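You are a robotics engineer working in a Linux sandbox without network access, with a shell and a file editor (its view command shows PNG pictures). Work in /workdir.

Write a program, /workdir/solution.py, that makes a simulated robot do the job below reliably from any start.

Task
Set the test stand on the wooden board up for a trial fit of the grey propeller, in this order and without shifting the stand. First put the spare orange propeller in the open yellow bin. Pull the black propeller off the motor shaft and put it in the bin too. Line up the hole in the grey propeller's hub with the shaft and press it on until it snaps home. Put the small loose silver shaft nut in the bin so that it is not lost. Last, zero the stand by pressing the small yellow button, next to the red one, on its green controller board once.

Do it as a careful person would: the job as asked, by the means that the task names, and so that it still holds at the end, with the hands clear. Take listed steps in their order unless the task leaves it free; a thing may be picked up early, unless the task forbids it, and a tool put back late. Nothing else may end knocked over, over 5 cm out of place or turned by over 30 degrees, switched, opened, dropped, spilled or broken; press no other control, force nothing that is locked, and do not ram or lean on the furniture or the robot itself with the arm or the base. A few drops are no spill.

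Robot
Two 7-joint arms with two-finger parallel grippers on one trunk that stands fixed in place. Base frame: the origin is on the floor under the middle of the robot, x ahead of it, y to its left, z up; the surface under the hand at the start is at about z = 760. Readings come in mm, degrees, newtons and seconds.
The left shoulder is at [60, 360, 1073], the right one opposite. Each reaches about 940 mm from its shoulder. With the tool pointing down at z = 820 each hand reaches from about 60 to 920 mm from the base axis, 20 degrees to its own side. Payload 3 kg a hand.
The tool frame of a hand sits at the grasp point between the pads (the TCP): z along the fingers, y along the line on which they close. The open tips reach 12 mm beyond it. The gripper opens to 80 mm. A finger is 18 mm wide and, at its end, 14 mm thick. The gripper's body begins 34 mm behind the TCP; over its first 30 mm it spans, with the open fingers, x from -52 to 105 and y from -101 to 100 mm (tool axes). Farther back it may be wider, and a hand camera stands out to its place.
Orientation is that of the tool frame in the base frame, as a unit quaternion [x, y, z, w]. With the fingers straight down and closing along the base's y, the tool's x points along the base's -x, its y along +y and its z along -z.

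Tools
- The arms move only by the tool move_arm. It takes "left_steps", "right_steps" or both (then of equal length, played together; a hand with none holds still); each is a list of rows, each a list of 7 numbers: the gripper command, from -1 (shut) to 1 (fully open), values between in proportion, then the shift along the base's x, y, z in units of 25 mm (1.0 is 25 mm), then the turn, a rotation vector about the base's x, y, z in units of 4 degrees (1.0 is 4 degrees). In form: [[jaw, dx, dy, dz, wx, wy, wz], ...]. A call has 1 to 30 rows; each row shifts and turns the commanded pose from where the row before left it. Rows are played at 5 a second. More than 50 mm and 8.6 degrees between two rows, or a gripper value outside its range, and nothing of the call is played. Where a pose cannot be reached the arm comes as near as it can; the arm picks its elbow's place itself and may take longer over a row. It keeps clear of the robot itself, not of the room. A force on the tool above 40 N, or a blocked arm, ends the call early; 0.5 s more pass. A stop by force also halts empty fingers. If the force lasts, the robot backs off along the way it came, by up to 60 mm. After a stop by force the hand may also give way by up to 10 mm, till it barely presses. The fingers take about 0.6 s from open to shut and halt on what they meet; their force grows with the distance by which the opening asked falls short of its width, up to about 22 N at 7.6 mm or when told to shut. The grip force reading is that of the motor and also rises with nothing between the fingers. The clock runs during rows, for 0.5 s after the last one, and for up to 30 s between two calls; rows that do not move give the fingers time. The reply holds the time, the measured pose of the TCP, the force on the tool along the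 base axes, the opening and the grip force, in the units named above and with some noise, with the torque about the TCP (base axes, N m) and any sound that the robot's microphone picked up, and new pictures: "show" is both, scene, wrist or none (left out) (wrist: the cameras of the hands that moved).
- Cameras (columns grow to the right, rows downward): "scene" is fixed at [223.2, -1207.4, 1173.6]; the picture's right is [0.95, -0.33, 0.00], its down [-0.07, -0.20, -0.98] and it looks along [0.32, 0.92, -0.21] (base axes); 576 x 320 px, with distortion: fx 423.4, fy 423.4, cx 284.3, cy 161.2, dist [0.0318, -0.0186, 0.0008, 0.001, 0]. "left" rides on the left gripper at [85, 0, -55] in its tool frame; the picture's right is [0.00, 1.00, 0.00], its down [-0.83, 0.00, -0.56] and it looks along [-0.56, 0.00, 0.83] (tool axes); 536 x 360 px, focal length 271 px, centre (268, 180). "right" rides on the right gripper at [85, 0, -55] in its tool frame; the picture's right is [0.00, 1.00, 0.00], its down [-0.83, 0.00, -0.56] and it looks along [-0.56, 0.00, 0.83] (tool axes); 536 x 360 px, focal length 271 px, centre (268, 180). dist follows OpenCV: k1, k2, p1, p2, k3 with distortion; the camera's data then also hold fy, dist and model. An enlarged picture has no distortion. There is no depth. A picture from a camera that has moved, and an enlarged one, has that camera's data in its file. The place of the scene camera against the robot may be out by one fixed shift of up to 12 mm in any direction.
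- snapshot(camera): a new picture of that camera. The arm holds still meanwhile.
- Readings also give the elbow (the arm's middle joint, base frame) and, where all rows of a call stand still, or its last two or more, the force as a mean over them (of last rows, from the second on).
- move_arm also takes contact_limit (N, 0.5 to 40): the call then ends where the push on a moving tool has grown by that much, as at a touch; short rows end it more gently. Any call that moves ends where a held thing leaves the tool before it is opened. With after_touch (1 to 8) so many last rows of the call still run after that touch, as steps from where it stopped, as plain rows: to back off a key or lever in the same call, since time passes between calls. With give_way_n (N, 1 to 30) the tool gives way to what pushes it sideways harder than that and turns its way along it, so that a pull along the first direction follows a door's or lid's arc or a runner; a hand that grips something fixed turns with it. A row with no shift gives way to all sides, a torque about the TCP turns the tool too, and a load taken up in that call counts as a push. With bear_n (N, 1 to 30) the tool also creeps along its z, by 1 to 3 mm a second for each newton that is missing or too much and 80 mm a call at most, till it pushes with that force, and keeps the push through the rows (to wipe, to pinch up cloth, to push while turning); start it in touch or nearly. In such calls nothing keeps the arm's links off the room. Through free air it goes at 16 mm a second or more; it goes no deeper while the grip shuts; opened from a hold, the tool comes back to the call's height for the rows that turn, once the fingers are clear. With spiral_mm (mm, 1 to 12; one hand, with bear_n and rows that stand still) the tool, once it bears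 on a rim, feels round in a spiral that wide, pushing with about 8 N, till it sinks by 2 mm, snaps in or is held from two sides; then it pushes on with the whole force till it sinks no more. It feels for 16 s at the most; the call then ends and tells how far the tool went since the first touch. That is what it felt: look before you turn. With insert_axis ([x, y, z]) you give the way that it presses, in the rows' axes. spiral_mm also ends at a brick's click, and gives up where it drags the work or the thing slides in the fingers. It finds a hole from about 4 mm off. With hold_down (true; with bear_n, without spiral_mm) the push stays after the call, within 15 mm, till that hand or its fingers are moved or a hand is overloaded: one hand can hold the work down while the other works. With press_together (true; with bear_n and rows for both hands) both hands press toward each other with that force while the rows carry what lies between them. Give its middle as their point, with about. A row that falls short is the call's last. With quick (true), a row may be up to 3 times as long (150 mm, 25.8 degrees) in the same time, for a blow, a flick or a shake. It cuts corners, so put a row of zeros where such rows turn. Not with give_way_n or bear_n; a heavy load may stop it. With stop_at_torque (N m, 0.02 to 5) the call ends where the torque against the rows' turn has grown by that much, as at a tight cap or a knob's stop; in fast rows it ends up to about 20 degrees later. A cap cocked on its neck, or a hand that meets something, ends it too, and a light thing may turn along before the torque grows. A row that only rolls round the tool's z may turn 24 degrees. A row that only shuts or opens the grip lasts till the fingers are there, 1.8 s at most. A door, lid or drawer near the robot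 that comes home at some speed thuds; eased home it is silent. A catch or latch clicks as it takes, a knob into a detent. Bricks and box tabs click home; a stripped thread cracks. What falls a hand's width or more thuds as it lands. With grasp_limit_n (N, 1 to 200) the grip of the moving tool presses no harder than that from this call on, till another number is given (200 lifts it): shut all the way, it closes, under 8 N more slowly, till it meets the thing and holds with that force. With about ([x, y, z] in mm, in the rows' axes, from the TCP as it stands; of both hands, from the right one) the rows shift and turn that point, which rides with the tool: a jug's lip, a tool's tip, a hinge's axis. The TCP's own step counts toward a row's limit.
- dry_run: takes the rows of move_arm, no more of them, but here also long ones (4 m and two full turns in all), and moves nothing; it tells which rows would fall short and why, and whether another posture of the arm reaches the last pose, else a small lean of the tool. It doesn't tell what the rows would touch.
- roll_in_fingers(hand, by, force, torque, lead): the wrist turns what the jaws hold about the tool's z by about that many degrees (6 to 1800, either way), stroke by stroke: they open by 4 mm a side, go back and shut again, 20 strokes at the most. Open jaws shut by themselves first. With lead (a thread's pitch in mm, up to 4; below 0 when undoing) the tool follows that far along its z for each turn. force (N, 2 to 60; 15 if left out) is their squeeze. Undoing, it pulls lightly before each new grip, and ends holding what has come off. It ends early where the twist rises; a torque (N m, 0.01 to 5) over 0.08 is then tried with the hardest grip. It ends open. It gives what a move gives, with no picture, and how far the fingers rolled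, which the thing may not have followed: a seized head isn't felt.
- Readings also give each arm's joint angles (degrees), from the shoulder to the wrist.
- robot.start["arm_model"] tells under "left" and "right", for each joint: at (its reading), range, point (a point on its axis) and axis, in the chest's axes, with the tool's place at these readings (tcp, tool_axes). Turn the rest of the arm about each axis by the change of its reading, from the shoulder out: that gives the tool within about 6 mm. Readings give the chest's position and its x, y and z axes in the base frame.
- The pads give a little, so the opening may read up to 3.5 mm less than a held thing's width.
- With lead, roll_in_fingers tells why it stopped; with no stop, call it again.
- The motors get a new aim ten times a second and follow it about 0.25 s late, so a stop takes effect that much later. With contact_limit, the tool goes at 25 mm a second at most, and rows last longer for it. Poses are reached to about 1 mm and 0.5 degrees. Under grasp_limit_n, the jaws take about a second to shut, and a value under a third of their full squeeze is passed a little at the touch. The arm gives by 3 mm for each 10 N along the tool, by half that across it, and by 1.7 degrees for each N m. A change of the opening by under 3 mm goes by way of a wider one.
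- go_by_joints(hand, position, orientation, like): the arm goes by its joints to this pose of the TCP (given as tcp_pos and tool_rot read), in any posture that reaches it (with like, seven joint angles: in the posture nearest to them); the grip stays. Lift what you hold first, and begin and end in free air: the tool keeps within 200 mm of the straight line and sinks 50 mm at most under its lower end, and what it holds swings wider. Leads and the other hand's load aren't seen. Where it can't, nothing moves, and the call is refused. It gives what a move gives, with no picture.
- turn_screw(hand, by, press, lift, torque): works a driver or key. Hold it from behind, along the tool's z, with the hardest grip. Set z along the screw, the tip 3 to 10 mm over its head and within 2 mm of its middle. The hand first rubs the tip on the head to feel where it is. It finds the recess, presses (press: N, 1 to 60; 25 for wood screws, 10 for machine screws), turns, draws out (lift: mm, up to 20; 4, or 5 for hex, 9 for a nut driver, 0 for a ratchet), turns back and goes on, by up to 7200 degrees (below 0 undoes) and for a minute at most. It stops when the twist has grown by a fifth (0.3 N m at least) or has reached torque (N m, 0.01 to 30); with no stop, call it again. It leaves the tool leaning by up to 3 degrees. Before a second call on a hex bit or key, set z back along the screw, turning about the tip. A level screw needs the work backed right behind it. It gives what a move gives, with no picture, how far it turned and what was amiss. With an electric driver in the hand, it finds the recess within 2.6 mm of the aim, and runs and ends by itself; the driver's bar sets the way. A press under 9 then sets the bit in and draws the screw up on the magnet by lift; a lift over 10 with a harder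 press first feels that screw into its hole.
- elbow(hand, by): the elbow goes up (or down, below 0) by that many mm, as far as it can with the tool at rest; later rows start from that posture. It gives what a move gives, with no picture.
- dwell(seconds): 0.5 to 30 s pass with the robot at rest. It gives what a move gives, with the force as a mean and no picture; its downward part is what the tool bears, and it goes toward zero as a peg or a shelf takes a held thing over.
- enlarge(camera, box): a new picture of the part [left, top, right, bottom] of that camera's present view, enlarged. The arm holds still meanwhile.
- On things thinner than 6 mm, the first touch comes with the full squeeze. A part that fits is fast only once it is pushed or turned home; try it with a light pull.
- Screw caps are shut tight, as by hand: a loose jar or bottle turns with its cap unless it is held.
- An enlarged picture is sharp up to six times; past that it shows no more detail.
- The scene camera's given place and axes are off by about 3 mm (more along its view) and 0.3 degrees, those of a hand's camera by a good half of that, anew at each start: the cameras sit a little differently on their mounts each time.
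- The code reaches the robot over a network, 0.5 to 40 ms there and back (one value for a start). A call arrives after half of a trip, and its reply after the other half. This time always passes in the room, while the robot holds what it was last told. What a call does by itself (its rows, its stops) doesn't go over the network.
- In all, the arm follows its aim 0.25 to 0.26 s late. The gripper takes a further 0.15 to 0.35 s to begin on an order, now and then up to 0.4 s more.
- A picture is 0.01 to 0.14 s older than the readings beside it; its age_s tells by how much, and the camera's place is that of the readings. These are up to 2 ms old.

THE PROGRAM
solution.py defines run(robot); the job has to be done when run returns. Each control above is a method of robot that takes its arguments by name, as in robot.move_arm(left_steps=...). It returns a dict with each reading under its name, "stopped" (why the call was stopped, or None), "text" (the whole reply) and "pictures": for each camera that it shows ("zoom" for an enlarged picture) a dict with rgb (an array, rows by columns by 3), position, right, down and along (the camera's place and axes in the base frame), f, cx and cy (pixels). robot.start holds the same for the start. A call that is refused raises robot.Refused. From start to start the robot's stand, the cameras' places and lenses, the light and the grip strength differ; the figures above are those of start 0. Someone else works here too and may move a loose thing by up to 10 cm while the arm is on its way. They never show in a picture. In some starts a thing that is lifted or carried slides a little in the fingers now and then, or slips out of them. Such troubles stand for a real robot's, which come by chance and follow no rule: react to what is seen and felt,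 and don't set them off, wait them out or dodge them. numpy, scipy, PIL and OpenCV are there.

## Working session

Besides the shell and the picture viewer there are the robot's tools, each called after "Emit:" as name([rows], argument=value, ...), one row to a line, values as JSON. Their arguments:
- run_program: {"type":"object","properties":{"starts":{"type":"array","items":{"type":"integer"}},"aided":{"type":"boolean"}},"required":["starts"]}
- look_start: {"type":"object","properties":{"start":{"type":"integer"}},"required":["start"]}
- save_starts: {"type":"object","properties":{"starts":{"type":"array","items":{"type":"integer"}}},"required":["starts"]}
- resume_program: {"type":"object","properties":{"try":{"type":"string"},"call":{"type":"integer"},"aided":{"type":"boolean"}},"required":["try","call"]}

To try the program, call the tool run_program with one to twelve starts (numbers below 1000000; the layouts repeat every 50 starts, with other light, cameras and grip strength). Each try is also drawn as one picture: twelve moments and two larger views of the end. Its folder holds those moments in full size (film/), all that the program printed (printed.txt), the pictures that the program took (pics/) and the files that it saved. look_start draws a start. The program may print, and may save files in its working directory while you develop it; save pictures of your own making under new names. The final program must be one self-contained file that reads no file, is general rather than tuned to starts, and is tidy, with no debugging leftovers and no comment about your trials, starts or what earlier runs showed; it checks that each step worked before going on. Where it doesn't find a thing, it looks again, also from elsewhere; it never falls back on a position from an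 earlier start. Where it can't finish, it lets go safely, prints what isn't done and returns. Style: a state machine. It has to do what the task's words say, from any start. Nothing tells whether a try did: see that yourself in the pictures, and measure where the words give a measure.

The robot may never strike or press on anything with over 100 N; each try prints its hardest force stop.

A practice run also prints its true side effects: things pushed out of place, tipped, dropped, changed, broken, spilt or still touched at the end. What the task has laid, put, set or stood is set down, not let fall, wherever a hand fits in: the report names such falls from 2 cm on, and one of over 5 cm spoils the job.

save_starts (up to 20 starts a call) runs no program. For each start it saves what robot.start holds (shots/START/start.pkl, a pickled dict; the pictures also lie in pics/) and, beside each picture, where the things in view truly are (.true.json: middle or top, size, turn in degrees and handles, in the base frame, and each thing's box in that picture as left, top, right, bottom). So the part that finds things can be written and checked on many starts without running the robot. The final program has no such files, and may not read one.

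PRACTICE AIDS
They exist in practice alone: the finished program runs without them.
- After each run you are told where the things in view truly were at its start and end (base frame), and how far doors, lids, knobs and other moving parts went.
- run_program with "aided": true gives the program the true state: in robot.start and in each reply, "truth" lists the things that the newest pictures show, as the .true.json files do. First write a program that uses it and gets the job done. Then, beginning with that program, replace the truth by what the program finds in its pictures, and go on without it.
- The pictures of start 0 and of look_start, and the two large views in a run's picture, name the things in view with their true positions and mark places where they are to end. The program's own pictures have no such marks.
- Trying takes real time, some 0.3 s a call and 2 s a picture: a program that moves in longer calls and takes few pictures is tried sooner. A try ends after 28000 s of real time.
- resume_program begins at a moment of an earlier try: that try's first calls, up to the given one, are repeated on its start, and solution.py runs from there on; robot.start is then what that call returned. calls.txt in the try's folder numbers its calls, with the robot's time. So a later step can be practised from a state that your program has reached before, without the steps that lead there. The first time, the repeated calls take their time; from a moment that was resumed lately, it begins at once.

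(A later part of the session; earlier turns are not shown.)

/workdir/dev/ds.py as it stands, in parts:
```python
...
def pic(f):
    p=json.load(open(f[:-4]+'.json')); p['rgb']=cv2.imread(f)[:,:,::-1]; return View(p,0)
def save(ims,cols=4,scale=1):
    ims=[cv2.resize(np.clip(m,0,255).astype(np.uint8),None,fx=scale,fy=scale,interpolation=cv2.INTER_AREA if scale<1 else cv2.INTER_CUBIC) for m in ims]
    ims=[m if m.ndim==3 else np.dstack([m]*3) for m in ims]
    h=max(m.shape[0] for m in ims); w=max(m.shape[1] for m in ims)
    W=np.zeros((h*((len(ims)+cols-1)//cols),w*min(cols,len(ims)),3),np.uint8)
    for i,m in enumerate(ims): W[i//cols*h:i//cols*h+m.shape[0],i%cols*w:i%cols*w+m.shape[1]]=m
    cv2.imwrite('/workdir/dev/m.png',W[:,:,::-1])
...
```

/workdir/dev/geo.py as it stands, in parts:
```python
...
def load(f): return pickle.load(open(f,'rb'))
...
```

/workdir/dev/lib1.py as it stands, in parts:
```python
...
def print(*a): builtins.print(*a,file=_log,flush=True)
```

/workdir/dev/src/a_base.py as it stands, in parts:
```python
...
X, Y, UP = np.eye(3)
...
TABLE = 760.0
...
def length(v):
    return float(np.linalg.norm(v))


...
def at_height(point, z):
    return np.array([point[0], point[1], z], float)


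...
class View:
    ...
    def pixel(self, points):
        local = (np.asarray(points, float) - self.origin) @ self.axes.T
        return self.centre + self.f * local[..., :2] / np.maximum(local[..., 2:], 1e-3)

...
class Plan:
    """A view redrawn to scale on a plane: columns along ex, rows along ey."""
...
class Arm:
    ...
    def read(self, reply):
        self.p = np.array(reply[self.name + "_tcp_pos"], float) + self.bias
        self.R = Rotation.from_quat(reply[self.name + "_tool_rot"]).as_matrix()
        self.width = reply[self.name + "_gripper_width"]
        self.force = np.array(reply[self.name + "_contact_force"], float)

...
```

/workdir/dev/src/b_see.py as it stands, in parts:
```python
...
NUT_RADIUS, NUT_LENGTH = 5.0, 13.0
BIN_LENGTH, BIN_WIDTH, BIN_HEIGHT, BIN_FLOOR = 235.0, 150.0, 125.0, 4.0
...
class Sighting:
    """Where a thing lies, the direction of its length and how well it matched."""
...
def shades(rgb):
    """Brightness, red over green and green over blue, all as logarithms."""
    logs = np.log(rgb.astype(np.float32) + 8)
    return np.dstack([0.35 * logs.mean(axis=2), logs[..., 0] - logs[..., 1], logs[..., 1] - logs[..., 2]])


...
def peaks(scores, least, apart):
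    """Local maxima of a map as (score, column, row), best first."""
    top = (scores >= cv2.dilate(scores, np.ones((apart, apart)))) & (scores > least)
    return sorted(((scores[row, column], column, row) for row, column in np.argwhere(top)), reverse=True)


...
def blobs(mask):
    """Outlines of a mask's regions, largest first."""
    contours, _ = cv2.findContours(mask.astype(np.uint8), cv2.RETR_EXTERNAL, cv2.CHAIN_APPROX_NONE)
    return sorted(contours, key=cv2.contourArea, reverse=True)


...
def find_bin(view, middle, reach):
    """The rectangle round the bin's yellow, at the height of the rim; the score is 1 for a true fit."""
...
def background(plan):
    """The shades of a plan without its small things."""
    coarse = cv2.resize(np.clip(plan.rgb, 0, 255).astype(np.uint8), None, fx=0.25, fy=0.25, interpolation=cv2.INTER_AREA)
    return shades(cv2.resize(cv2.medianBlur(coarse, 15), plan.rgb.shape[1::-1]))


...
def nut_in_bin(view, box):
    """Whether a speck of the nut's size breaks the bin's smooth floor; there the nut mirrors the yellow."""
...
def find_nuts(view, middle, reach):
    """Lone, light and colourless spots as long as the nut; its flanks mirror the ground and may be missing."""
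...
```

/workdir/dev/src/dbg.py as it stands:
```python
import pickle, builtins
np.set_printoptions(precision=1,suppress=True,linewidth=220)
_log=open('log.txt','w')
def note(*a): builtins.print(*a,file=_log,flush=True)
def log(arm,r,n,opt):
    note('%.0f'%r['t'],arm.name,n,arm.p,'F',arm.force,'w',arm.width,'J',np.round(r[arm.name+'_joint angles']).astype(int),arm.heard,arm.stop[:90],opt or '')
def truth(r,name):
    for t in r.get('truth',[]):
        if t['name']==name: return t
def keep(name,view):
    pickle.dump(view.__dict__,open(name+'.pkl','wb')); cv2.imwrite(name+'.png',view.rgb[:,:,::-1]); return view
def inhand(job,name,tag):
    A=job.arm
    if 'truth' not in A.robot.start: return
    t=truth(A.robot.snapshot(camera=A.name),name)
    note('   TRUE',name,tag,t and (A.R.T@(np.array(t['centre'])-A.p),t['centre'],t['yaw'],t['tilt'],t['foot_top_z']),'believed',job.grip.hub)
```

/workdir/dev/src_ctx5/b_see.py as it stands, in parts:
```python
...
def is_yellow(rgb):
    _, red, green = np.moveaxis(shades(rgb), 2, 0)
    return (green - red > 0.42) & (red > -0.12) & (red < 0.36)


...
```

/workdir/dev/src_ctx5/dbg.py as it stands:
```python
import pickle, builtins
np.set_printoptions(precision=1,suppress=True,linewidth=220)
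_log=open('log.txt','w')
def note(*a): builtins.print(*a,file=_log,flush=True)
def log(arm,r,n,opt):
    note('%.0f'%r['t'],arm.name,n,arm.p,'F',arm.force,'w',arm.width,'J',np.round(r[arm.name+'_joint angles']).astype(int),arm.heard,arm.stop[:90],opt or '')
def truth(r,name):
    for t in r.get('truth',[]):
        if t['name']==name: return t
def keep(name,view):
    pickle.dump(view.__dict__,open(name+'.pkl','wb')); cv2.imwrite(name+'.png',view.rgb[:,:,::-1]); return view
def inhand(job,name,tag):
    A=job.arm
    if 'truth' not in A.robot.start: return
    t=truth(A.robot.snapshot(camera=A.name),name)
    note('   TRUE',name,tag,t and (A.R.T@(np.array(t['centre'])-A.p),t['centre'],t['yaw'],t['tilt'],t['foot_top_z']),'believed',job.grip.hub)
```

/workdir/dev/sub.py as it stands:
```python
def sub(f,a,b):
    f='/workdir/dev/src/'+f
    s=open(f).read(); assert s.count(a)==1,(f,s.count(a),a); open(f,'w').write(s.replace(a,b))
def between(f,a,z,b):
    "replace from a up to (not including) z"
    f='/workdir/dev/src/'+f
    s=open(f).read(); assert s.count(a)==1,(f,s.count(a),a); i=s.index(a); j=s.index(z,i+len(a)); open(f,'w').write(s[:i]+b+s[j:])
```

```bash
cd /workdir; python - <<'EOF'
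exec(open('/workdir/dev/ds.py').read())
ims=[]
for d,c,n in (('038_start0',(549.5,178.5),(539,316)),('038_start1',(448.4,229),(448,309)),('034_start8',(546,181),None),('037_start2',(498,179),None)):
    fs=sorted(glob.glob('runs/'+d+'/pics/*.png'))
    k=[i for i,f in enumerate(fs) if 'zoom' in f and abs(json.load(open(f[:-4]+'.json'))['position'][2]-1160)<6][0]
    for f in fs[k:k+(3 if n else 1)]:
        v=pic(f); im=v.rgb.copy()
        if n: cv2.circle(im,tuple(int(x) for x in v.pixel([*n,766])),16,(255,0,255),1)
        ims.append(im); print(f,v.origin)
save(ims,3,1)
EOF
```

```text
runs/038_start0/pics/472_zoom.png [ 548.1  176.9 1162.1]
runs/038_start0/pics/475_left.png [ 538.1  322.9 1059.4]
runs/038_start0/pics/478_left.png [ 534.2  315.8 1181.5]
runs/038_start1/pics/426_zoom.png [ 447.   228.  1160.1]
runs/038_start1/pics/429_left.png [ 431.1  370.7 1060.1]
runs/034_start8/pics/238_zoom.png [ 544.8  179.7 1159.1]
runs/037_start2/pics/290_zoom.png [ 499.4  179.5 1158.5]
```

View /workdir/dev/m.png

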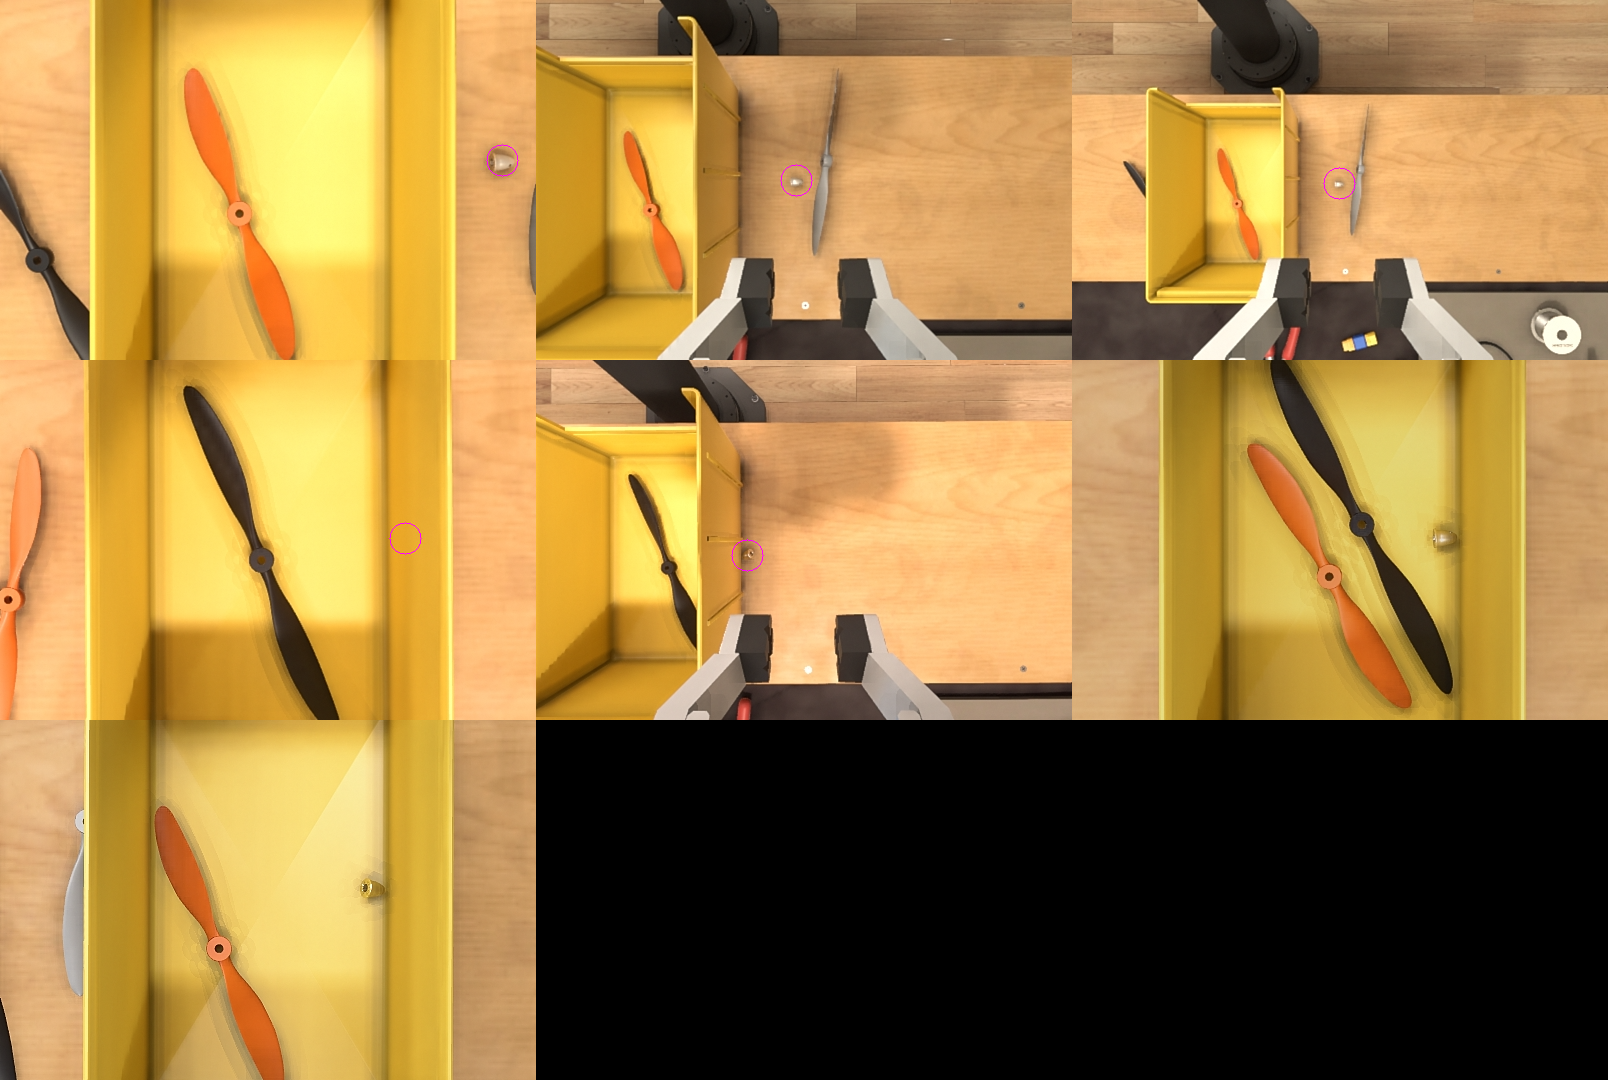

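```bash
cd /workdir; cat > dev/n1.py <<'EOF'
exec(open('/workdir/dev/ds.py').read())
def note(*a): pass
S=[]
for d in sorted(glob.glob('/workdir/runs/0[23]*_start*')):
    fs=sorted(glob.glob(d+'/pics/*.png')); box=None
    for f in fs:
        j=json.load(open(f[:-4]+'.json')); z=j['position'][2]
        if j['along'][2]>-0.99 or j['position'][1]<120: continue
        if 'left' in f and abs(z-1160)<8:
            b=find_bin(pic(f),at_height(j['position'],TABLE),260)
            if b and b.score>0.9: box=b; S.append((f,box,'wide'))
        elif 'zoom' in f and box and z>1040 and length((np.array(j['position'])-box.place)[:2])<70: S.append((f,box,'zoom'))
pickle.dump([(f,b.place,b.along,k) for f,b,k in S],open('/tmp/nutset.pkl','wb'))
print(len(S),sum(k=='zoom' for *_,k in S))
EOF
python dev/n1.py; cat > dev/n2.py <<'EOF'
exec(open('/workdir/dev/ds.py').read())
def specks(view, box):
    plan = Plan(view, box.place + (BIN_FLOOR + NUT_RADIUS) * UP, BIN_LENGTH / 2, 0.5, box.along, np.cross(UP, box.along))
    shade = shades(plan.rgb)
    change = shade - background(plan)
    blades = cv2.morphologyEx(((change[..., 1] > 0.2) | (shade[..., 0] < 1.6)).astype(np.uint8), cv2.MORPH_OPEN, np.ones((9, 9)))
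    inside = plan.seen & (np.abs(plan.x) < BIN_LENGTH / 2 - 25) & (np.abs(plan.y) < BIN_WIDTH / 2 - 8) & (cv2.dilate(blades, np.ones((25, 25))) == 0)
    light = cv2.GaussianBlur(shade[..., 0], (0, 0), 1.2)
    gx, gy = cv2.Sobel(light, -1, 1, 0), cv2.Sobel(light, -1, 0, 1)
    xx, xy, yy = (cv2.GaussianBlur(p * inside, (0, 0), 6) for p in (gx * gx, gx * gy, gy * gy))
    weak = np.sqrt(np.maximum((xx + yy) / 2 - np.hypot((xx - yy) / 2, xy), 0)) * inside
    return plan, weak, inside
ims=[]
neg=[]
for f,p,a,k in pickle.load(open('/tmp/nutset.pkl','rb')):
    if k!='zoom': continue
    v=pic(f); plan,w,ins=specks(v,Sighting(p,a,1))
    pk=peaks(w,0.001,41)[:2]
    print(f[14:],[(round(float(s),3),int((c-plan.half)/2),int((r-plan.half)/2)) for s,c,r in pk])
    im=np.clip(plan.rgb,0,255).astype(np.uint8)*(0.6+0.4*ins[...,None]); im=im.astype(np.uint8).copy()
    for i,(s,c,r) in enumerate(pk): cv2.circle(im,(int(c),int(r)),20,(255,0,255) if i==0 else (0,0,255),2)
    ims.append(im[85:385,35:435])
save(ims,6,0.62)
EOF
python dev/n2.py
```

```text
162 16
030_start1/pics/222_zoom.png [(0.363, 25, -17), (0.126, 0, 62)]
030_start3/pics/213_zoom.png [(0.305, 27, -12), (0.117, 1, 62)]
030_start6/pics/164_zoom.png [(0.081, 2, 58), (0.078, 90, -21)]
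030_start7/pics/188_zoom.png [(0.077, 0, 56), (0.057, 27, -32)]
034_start10/pics/235_zoom.png [(0.096, -1, 54), (0.029, 54, -36)]
034_start3/pics/226_zoom.png [(0.112, -1, 56), (0.043, 25, 7)]
034_start8/pics/238_zoom.png [(0.315, 20, -7), (0.093, 0, 54)]
034_start9/pics/211_zoom.png [(0.209, 13, -10), (0.096, -17, 10)]
037_start0/pics/279_zoom.png [(0.114, 6, 59), (0.022, -88, 55)]
037_start2/pics/290_zoom.png [(0.133, -10, 57), (0.04, 26, -29)]
037_start3/pics/356_zoom.png [(0.121, 7, 61), (0.027, 56, -34)]
038_start0/pics/472_zoom.png [(0.04, 19, -18), (0.021, 53, -35)]
038_start0/pics/513_zoom.png [(0.028, 19, -18), (0.022, -88, 56)]
038_start0/pics/549_zoom.png [(0.037, 19, -18), (0.022, -88, 55)]
038_start0/pics/591_zoom.png [(0.021, 42, -61), (0.021, -88, 55)]
038_start1/pics/426_zoom.png [(0.021, 45, 57), (0.018, 44, -60)]
```

View /workdir/dev/m.png

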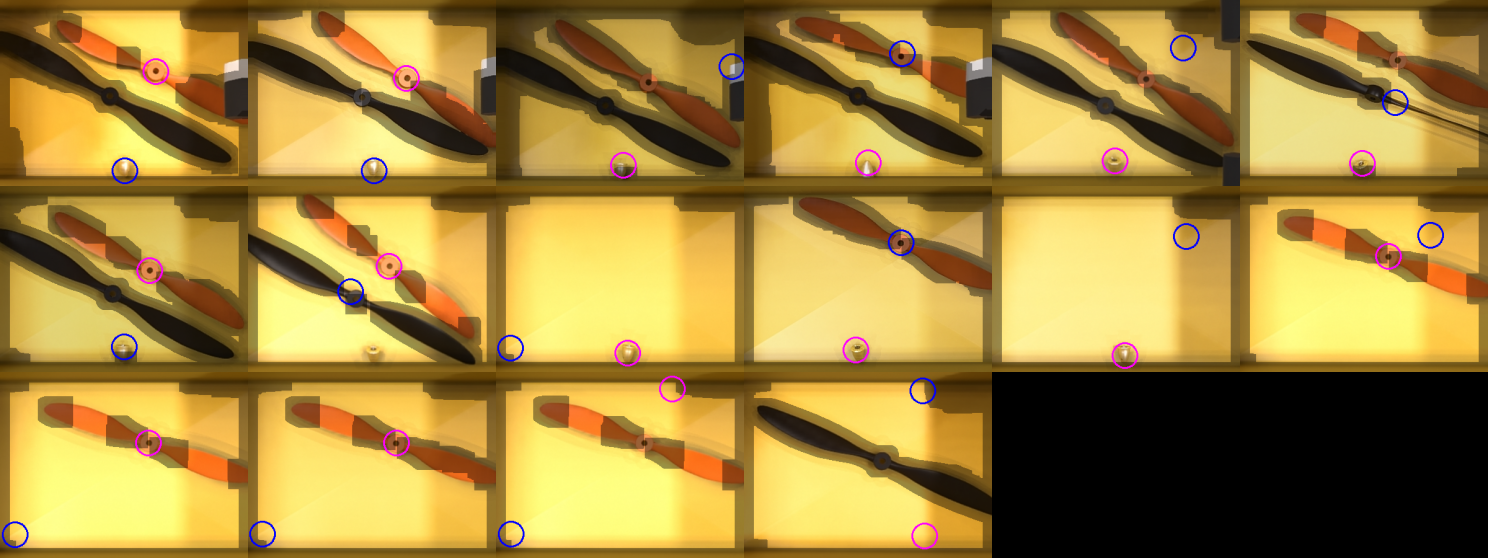

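```bash
cd /workdir; cat > /tmp/ed1.py <<'EOF'
exec(open('/workdir/dev/sub.py').read())
F='b_see.py'
between(F,'def yellow_regions(','    return [region for region in regions if','''def is_yellow(rgb):
    _, red, green = np.moveaxis(shades(rgb), 2, 0)
    return (green - red > 0.34) & (red > -0.12) & (red < 0.36)


def yellow_regions(rgb, seen):
    """Outlines of the yellow regions, largest first and without the small ones."""
    regions = blobs(cv2.morphologyEx((is_yellow(rgb) & seen).astype(np.uint8), cv2.MORPH_OPEN, np.ones((3, 3))))
''')
between(F,'def nut_in_bin(','def find_nuts(','''def nut_in_bin(view, box):
    """Whether a speck breaks the bin's smooth floor away from the propellers; there the nut mirrors the yellow."""
    plan = Plan(view, box.place + (BIN_FLOOR + NUT_RADIUS) * UP, BIN_LENGTH / 2, 0.5, box.along, np.cross(UP, box.along))
    floor = (plan.seen & (np.abs(plan.x) < BIN_LENGTH / 2 - 25) & (np.abs(plan.y) < BIN_WIDTH / 2 - 4)).astype(np.uint8)
    shade = shades(plan.rgb)
    for region in blobs(floor & ((shade[..., 1] > 0.4) | (shade[..., 2] < 0.25))):
        if max(cv2.minAreaRect(region)[1]) * plan.step > 2 * NUT_LENGTH:
            cv2.drawContours(floor, [region], 0, 0, cv2.FILLED)
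    floor = cv2.erode(floor, np.ones((15, 15)))
    light = cv2.GaussianBlur(shade[..., 0], (0, 0), 1.2)
    dx, dy = cv2.Sobel(light, -1, 1, 0), cv2.Sobel(light, -1, 0, 1)
    xx, xy, yy = (cv2.GaussianBlur(product * floor, (0, 0), 6) for product in (dx * dx, dx * dy, dy * dy))
    weaker_slope = np.sqrt(np.maximum((xx + yy) / 2 - np.hypot((xx - yy) / 2, xy), 0))
    note("speck", [(round(float(s), 3), int(c - plan.half) // 2, int(r - plan.half) // 2) for s, c, r in peaks(weaker_slope, 0.001, 41)[:2]])  #DBG
    return weaker_slope.max() > 0.06


''')
EOF
python /tmp/ed1.py; cat > dev/n3.py <<'EOF'
exec(open('/workdir/dev/ds.py').read())
L=[]
def note(*a): L.append(a[1])
for f,p,a,k in pickle.load(open('/tmp/nutset.pkl','rb')):
    if k!='zoom': continue
    print(f[14:],nut_in_bin(pic(f),Sighting(p,a,1)),L[-1])
EOF
python dev/n3.py
```

```text
030_start1/pics/222_zoom.png True [(0.256, 83, 53), (0.128, 0, 62)]
030_start3/pics/213_zoom.png True [(0.162, 29, -13), (0.118, 1, 62)]
030_start6/pics/164_zoom.png True [(0.15, 0, 61), (0.047, -86, 63)]
030_start7/pics/188_zoom.png True [(0.085, 87, 47), (0.081, 0, 65)]
034_start10/pics/235_zoom.png True [(0.183, 85, 56), (0.096, -1, 54)]
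034_start3/pics/226_zoom.png True [(0.126, -3, 57), (0.055, -86, -38)]
034_start8/pics/238_zoom.png True [(0.289, 87, 61), (0.123, -2, 60)]
034_start9/pics/211_zoom.png True [(0.098, 78, 66), (0.09, -3, 63)]
037_start0/pics/279_zoom.png True [(0.114, 6, 59), (0.028, 51, -64)]
037_start2/pics/290_zoom.png True [(0.133, -10, 57), (0.022, 40, -36)]
037_start3/pics/356_zoom.png True [(0.122, 7, 61), (0.047, 55, -64)]
038_start0/pics/472_zoom.png False [(0.028, 50, -62), (0.021, 53, -36)]
038_start0/pics/513_zoom.png False [(0.027, 47, -63), (0.02, 53, -36)]
038_start0/pics/549_zoom.png False [(0.027, 51, -63), (0.021, 52, -34)]
038_start0/pics/591_zoom.png False [(0.03, 49, -63), (0.02, 52, -34)]
038_start1/pics/426_zoom.png True [(0.121, -88, -45), (0.047, 48, -63)]
```

```bash
cd /workdir; wc -l dev/src/*; cat dev/build.sh; cat dev/src/a_base.py
```

```text
  373 dev/src/a_base.py
  294 dev/src/b_see.py
  171 dev/src/c_stand.py
  668 dev/src/d_job.py
   16 dev/src/dbg.py
 1522 total
cd /workdir/dev/src
if [ "$1" = final ]; then cat a_base.py b_see.py c_stand.py d_job.py | grep -v '#DBG' > /workdir/solution.py
else cat a_base.py b_see.py c_stand.py d_job.py dbg.py > /workdir/solution.py; fi
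python -m py_compile /workdir/solution.py && wc -l /workdir/solution.py
"""Sets the motor test stand up for a trial fit of the grey propeller.

Lengths are in mm, angles in degrees, positions in the robot's base frame.
"""
import itertools
import math
from collections import Counter
from dataclasses import dataclass

import cv2
import numpy as np
from scipy.spatial.transform import Rotation

X, Y, UP = np.eye(3)
DOWNWARD = np.diag([-1.0, 1.0, -1.0])
TABLE = 760.0

# The robot's own measures (tool frame).
CAMERA_PLACE = np.array([85.0, 0.0, -55.0])
CAMERA_TILT = 34.2
CAMERA_AXES = Rotation.from_euler("zy", [90, -CAMERA_TILT], degrees=True).as_matrix()  # right, down, along
PAD_THICKNESS = 7.3
PAD_CORNER = np.array([0.0, 33.5, 81.5])  # between the pads' rear corners, in camera axes
SHOULDER = np.array([60.0, 360.0, 1073.0])
WRIST_LENGTH, WRIST_OFFSET, FULL_STRETCH = 207.0, 88.0, 719.0
PARKING = np.array([480.0, 380.0, 1080.0])
AT_REST = [0, -23, 0, 141, 0, 62, 0]
CLEAR_HEIGHT = TABLE + 250
HAND_BOXES = [((-22, 22), (-101, 101), (-100, -34)), ((-52, -22), (-30, 30), (-81, -44)),
              ((22, 107), (-45, 45), (-82, -48)), ((-50, 50), (-50, 50), (-220, -100)), ((-9, 9), (-30, 30), (-34, 12))]
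HAND = np.vstack([np.stack(np.meshgrid(*(np.linspace(*span, 9) for span in box)), -1).reshape(-1, 3) for box in HAND_BOXES])


class Trouble(Exception):
    """A step did not work out; the state machine decides what follows."""


class Slip(Trouble):
    """A hand has lost what it held."""

    def __init__(self, thing, place):
        super().__init__(f"the {thing} slipped out of the fingers")
        self.thing, self.place = thing, place


# ---------------------------------------------------------------- geometry

def unit(v):
    return np.asarray(v, float) / np.linalg.norm(v)


def length(v):
    return float(np.linalg.norm(v))


def cos(angle):
    return math.cos(math.radians(angle))


def sin(angle):
    return math.sin(math.radians(angle))


def heading(angle):
    return np.array([cos(angle), sin(angle), 0.0])


def bearing(v):
    return math.degrees(math.atan2(v[1], v[0]))


def wrap(angle):
    return (angle + 180) % 360 - 180


def at_height(point, z):
    return np.array([point[0], point[1], z], float)


def turn(axis, angle):
    return Rotation.from_rotvec(unit(axis) * math.radians(angle)).as_matrix()


def frame(z, x):
    z = unit(z)
    x = unit(x - z * (x @ z))
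    return np.column_stack([x, np.cross(z, x), z])


def lean(side, normal, angle):
    """Tool frame that points against normal, tipped by angle toward side, where its camera is."""
    return frame(side * sin(angle) - normal * cos(angle), side)


def meet(rays):
    """The point nearest to all rays, and its greatest distance from one of them."""
    across = [np.eye(3) - np.outer(d, d) for _, d in rays]
    point = np.linalg.lstsq(sum(across), sum(m @ o for m, (o, _) in zip(across, rays)), rcond=None)[0]
    return point, max(length(m @ (point - o)) for m, (o, _) in zip(across, rays))


# ---------------------------------------------------------------- pictures

class View:
    """A hand camera's picture with the camera's place, corrected for its mount."""

    def __init__(self, picture, shift):
        self.rgb = np.ascontiguousarray(picture["rgb"])
        self.origin = np.asarray(picture["position"], float) + shift
        self.axes = np.array([picture["right"], picture["down"], picture["along"]], float)
        self.f = picture["f"]
        self.centre = np.array([picture["cx"], picture["cy"]]) - 0.5
        self.clear = np.ones(self.rgb.shape[:2], np.uint8)

    def pixel(self, points):
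        local = (np.asarray(points, float) - self.origin) @ self.axes.T
        return self.centre + self.f * local[..., :2] / np.maximum(local[..., 2:], 1e-3)

    def ray(self, pixel):
        return self.origin, unit(np.append((np.asarray(pixel) - self.centre) / self.f, 1) @ self.axes)

    def ray_to(self, point):
        return self.origin, unit(point - self.origin)

    def onto(self, pixel, point, normal=UP):
        """Where a pixel's ray meets the plane through point."""
        origin, way = self.ray(pixel)
        return origin + way * ((point - origin) @ normal) / (way @ normal)

    def hide(self, points):
        outline = cv2.convexHull(np.clip(self.pixel(points), -2e4, 2e4).astype(np.int32))
        cv2.fillConvexPoly(self.clear, outline, 0)


class Plan:
    """A view redrawn to scale on a plane: columns along ex, rows along ey."""

    def __init__(self, view, middle, reach, step, ex=X, ey=Y):
        self.middle, self.step, self.ex, self.ey = np.asarray(middle, float), step, ex, ey
        self.half = int(round(reach / step))
        ticks = np.arange(-self.half, self.half + 1) * step
        self.x, self.y = np.meshgrid(ticks, ticks)
        grid = view.pixel(self.middle + self.x[..., None] * ex + self.y[..., None] * ey).astype(np.float32)
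        source = view.rgb.astype(np.float32)
        crowding = step * view.f / length(self.middle - view.origin)
        if crowding > 1.3:
            source = cv2.GaussianBlur(source, (0, 0), crowding / 2.5)
        self.rgb = cv2.remap(source, grid, None, cv2.INTER_LINEAR, borderMode=cv2.BORDER_REPLICATE)
        self.seen = cv2.remap(view.clear, grid, None, cv2.INTER_NEAREST) > 0

    def point(self, column, row):
        return self.middle + self.step * ((column - self.half) * self.ex + (row - self.half) * self.ey)


def pad_corner(rgb, side):
    """Pixel where a wide-open finger's dark pad forms a corner with the light finger, and its contrast."""
    grey = np.log(rgb.astype(np.float32).mean(axis=2) + 8)[:, ::-side]
    crop = cv2.resize(grey[242:346, 88:156], None, fx=4, fy=4, interpolation=cv2.INTER_CUBIC)
    v, u = (np.mgrid[0:240, 0:96] + 0.5) / 4 - np.array([33, 4])[:, None, None]
    inward = u - np.where(v < 0, -0.47 * v, 0.53 * v)
    edge = (-inward * np.exp(-inward ** 2 / 4) * (np.abs(v) > 1.5)).astype(np.float32)
    _, contrast, _, (x, y) = cv2.minMaxLoc(cv2.matchTemplate(crop, edge, cv2.TM_CCORR) / np.abs(edge).sum())
    column = 92 + x / 4
    return np.array([column if side < 0 else rgb.shape[1] - column, 275 + y / 4]), contrast


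def mount_error(picture, opening):
    """How far a hand camera sits from its stated place, in its own axes, judged by the open fingers."""
    (left, left_contrast), (right, right_contrast) = (pad_corner(picture["rgb"], side) for side in (-1, 1))
    if min(left_contrast, right_contrast) < 0.12 or abs(left[1] - right[1]) > 5:
        return None
    depth = (opening + 2 * PAD_THICKNESS) * picture["f"] / (right[0] - left[0])
    seen = np.append(((left + right) / 2 - [picture["cx"], picture["cy"]]) / picture["f"], 1) * depth
    return PAD_CORNER - seen if length(PAD_CORNER - seen) < 8 else None


# ---------------------------------------------------------------- arms

class Arm:
    """One arm: straight moves, reach checks and its camera."""

    def __init__(self, robot, name):
        self.robot, self.name = robot, name
        self.side = 1 if name == "left" else -1
        self.shoulder = SHOULDER * [1, self.side, 1]
        self.jaw = 1.0
        self.heard = self.stop = ""
        self.load, self.least_width, self.parked = None, 0, False
        self.bias = self.mount = np.zeros(3)
        self.read(robot.start)
        picture = robot.start["pictures"][name]
        self.bias = np.asarray(picture["position"]) - self.R @ CAMERA_PLACE - self.p
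        self.read(robot.start)
        self.aim = (self.p, self.R)
        self.take(robot.start, name)

    def read(self, reply):
        self.p = np.array(reply[self.name + "_tcp_pos"], float) + self.bias
        self.R = Rotation.from_quat(reply[self.name + "_tool_rot"]).as_matrix()
        self.width = reply[self.name + "_gripper_width"]
        self.force = np.array(reply[self.name + "_contact_force"], float)

    def outward(self, point):
        return unit(at_height(point - self.shoulder, 0))

    def attitude(self, p, R):
        """An orientation as tilt and yaw, the yaw counted within the wrist's range."""
        axis = np.cross(-UP, R[:, 2])
        tilt = axis / max(length(axis), 1e-9) * math.acos(np.clip(-R[2, 2], -1, 1))
        yaw = bearing((Rotation.from_rotvec(tilt).as_matrix().T @ R @ DOWNWARD)[:, 0])
        middle = bearing(p - self.shoulder) - 45 * self.side
        return np.append(np.degrees(tilt), middle + wrap(yaw - middle))

    def rows(self, start, end, step):
        first, last = self.attitude(*start), self.attitude(*end)
        count = max(1, math.ceil(max(length(end[0] - start[0]) / step, length(last - first) / 6.4)))
        rows, before = [], start[1]
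        for angles in np.linspace(first, last, count + 1)[1:]:
            R = Rotation.from_rotvec(angles[:3], degrees=True).as_matrix() @ turn(UP, angles[3]) @ DOWNWARD
            twist = Rotation.from_matrix(R @ before.T).as_rotvec(degrees=True)
            rows.append(self.row((end[0] - start[0]) / count, twist))
            before = R
        return rows

    def row(self, shift=(0, 0, 0), twist=(0, 0, 0)):
        return [float(v) for v in (self.jaw, *np.divide(shift, 25), *np.divide(twist, 4))]

    def play(self, rows, **options):
        """Plays rows; tells whether all of them ran as asked. Raises Slip when the hand loses its load."""
        self.heard = ""
        for first in range(0, len(rows), 30):
            reply = self.robot.move_arm(**{self.name + "_steps": rows[first:first + 30]}, **options)
            self.read(reply)
            self.aim = (self.p, self.R)
            self.heard += "".join(line for line in reply["text"].splitlines() if line.startswith("heard"))
            self.stop = reply["stopped"] or ("out of reach" if "out of reach" in reply["text"] else "")
            log(self, reply, len(rows), options)  #DBG
            if self.load and ("left the tool" in self.stop or self.width < self.least_width):
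                thing, self.load = self.load, None
                raise Slip(thing, self.p)
            if self.stop:
                return False
        return True

    def follow(self, poses, step=40, **options):
        """Goes through the poses on straight lines. Only a move that feels for contact may end early."""
        rows = [self.rows(start, end, step) for start, end in zip([self.aim] + poses, poses)]
        self.parked = False
        if self.play(sum(rows, []) + [self.row()], **options):
            if length(self.p - poses[-1][0]) < 2.5:
                self.aim = poses[-1]
            return True
        if "left the tool" in self.stop:
            nearest = min(range(len(poses)), key=lambda i: length(poses[i][0] - self.p))
            return self.follow(poses[nearest:], step, **options)
        if "contact_limit" not in options or "reach" in self.stop:
            raise Trouble(f"the {self.name} arm was stopped ({self.stop[:60]})")
        return False

    def go(self, p, R=None, step=40, **options):
        return self.follow([(np.asarray(p, float), self.aim[1] if R is None else R)], step, **options)

    def way(self, p, R, level):
        """Poses that lead up to a level, across and down."""
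        start, turned = self.aim
        return [(at_height(start, max(start[2], level)), turned), (at_height(p, max(p[2], level)), R), (p, R)]

    def travel(self, p, R, level=CLEAR_HEIGHT):
        self.follow(self.way(p, R, level))

    def park(self):
        """Goes up and then by the joints to the side, which also unwinds the arm."""
        if self.parked:
            return
        place = PARKING * [1, self.side, 1]
        self.play(self.rows(self.aim, (at_height(self.aim[0], max(self.aim[0][2], place[2])), self.aim[1]), 40))
        if self.p[2] < CLEAR_HEIGHT - 50:
            raise Trouble(f"the {self.name} hand cannot rise")
        try:
            self.read(self.robot.go_by_joints(hand=self.name, position=place.tolist(), orientation=[0, 1, 0, 0], like=AT_REST))
            self.aim = (self.p, self.R)
        except self.robot.Refused:
            note("joint move refused")  #DBG
            self.travel(place, DOWNWARD)
        note("parked", self.name, self.p)  #DBG
        if length(self.p - place) > 30:
            raise Trouble(f"the {self.name} arm did not get out of the way")
        self.parked = True

    def settle(self, p, R=None, step=40, within=0.9, **options):
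        """Moves, then takes out what the arm missed, a part at a time."""
        R = self.aim[1] if R is None else R
        for _ in range(6):
            if not self.go(p, R, step, **options):
                return False
            if length(self.p - p) < within:
                break
            self.aim = (self.aim[0] + 0.4 * (self.p - self.aim[0]), self.aim[1])
        return True

    def jaws(self, opening, **options):
        aim = self.aim
        self.jaw, self.load = min(opening / 40 - 1, 1), None
        if self.play([self.row()] * 4, **options) and not options:
            self.aim = aim

    def grip(self, name, least, most, **options):
        """Shuts the fingers; tells whether they hold something of that width."""
        self.jaws(0, **options)
        if least < self.width < most:
            self.load, self.least_width = name, least - 2
        return self.load is not None

    def wrist(self, p, R):
        """About where the wrist is in a pose."""
        joint = p - R[:, 2] * WRIST_LENGTH
        return joint + WRIST_OFFSET * frame(R[:, 2], self.shoulder - joint)[:, 0]

    def stretch(self, p, R):
        return length(self.wrist(p, R) - self.shoulder)

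    def comfortable(self, p, R):
        """Whether the wrist stays inside the arm's reach and its own range of turn."""
        yaw = self.attitude(p, R)[3] - bearing(p - self.shoulder) + 45 * self.side
        return self.stretch(p, R) < FULL_STRETCH - 8 and abs(yaw) < 150

    def reaches(self, poses):
        rows = sum((self.rows(start, end, 40) for start, end in zip([self.aim] + poses, poses)), [])
        return "fall short" not in self.robot.dry_run(**{self.name + "_steps": merged(rows)})["text"]

    def station(self, target, distance, R):
        """Where the TCP has to be for the camera to look at target from that far."""
        return target - R @ (distance * CAMERA_AXES[:, 2] + CAMERA_PLACE)

    def take(self, reply, key):
        picture = reply["pictures"][key]
        self.p = np.asarray(picture["position"], float) - self.R @ CAMERA_PLACE
        if key == self.name and self.width > 79 and not self.mount.any():
            error = mount_error(picture, self.width)
            if error is not None:
                self.mount = CAMERA_AXES @ error
        view = View(picture, self.R @ self.mount)
        for side in (-1, 1):
            gap = self.width / 2 - 1.5
            for near, far, outer in ((13, -9, 15), (-9, -45, 30)):
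                corners = [[x, side * (gap + y), z] for x in (-10, 10) for y, z in
                           ((0, near), (15, near), (0, far), (outer, far))]
                view.hide(self.p + np.array(corners) @ self.R.T)
        return view

    def look(self, target=None, zoom=1):
        if zoom == 1:
            return self.take(self.robot.snapshot(camera=self.name), self.name)
        whole = self.robot.start["pictures"][self.name]
        size = np.array(whole["rgb"].shape[1::-1])
        local = CAMERA_AXES.T @ (self.R.T @ (target - self.p) - CAMERA_PLACE - self.mount)
        middle = [whole["cx"], whole["cy"]] + whole["f"] * local[:2] / local[2]
        corner = np.clip(middle - size / zoom / 2, 0, size - size / zoom)
        box = [int(v) for v in (*corner, *(corner + size / zoom))]
        return self.take(self.robot.enlarge(camera=self.name, box=box), "zoom")


def merged(rows):
    """The same way in at most 30 longer rows."""
    fused = []
    for group in np.array_split(np.array(rows), min(30, len(rows))):
        twist = Rotation.identity()
        for row in group:
            twist = Rotation.from_rotvec(row[4:] * 4, degrees=True) * twist
        fused.append([float(v) for v in (group[0, 0], *group[:, 1:4].sum(axis=0), *twist.as_rotvec(degrees=True) / 4)])
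    return fused
```

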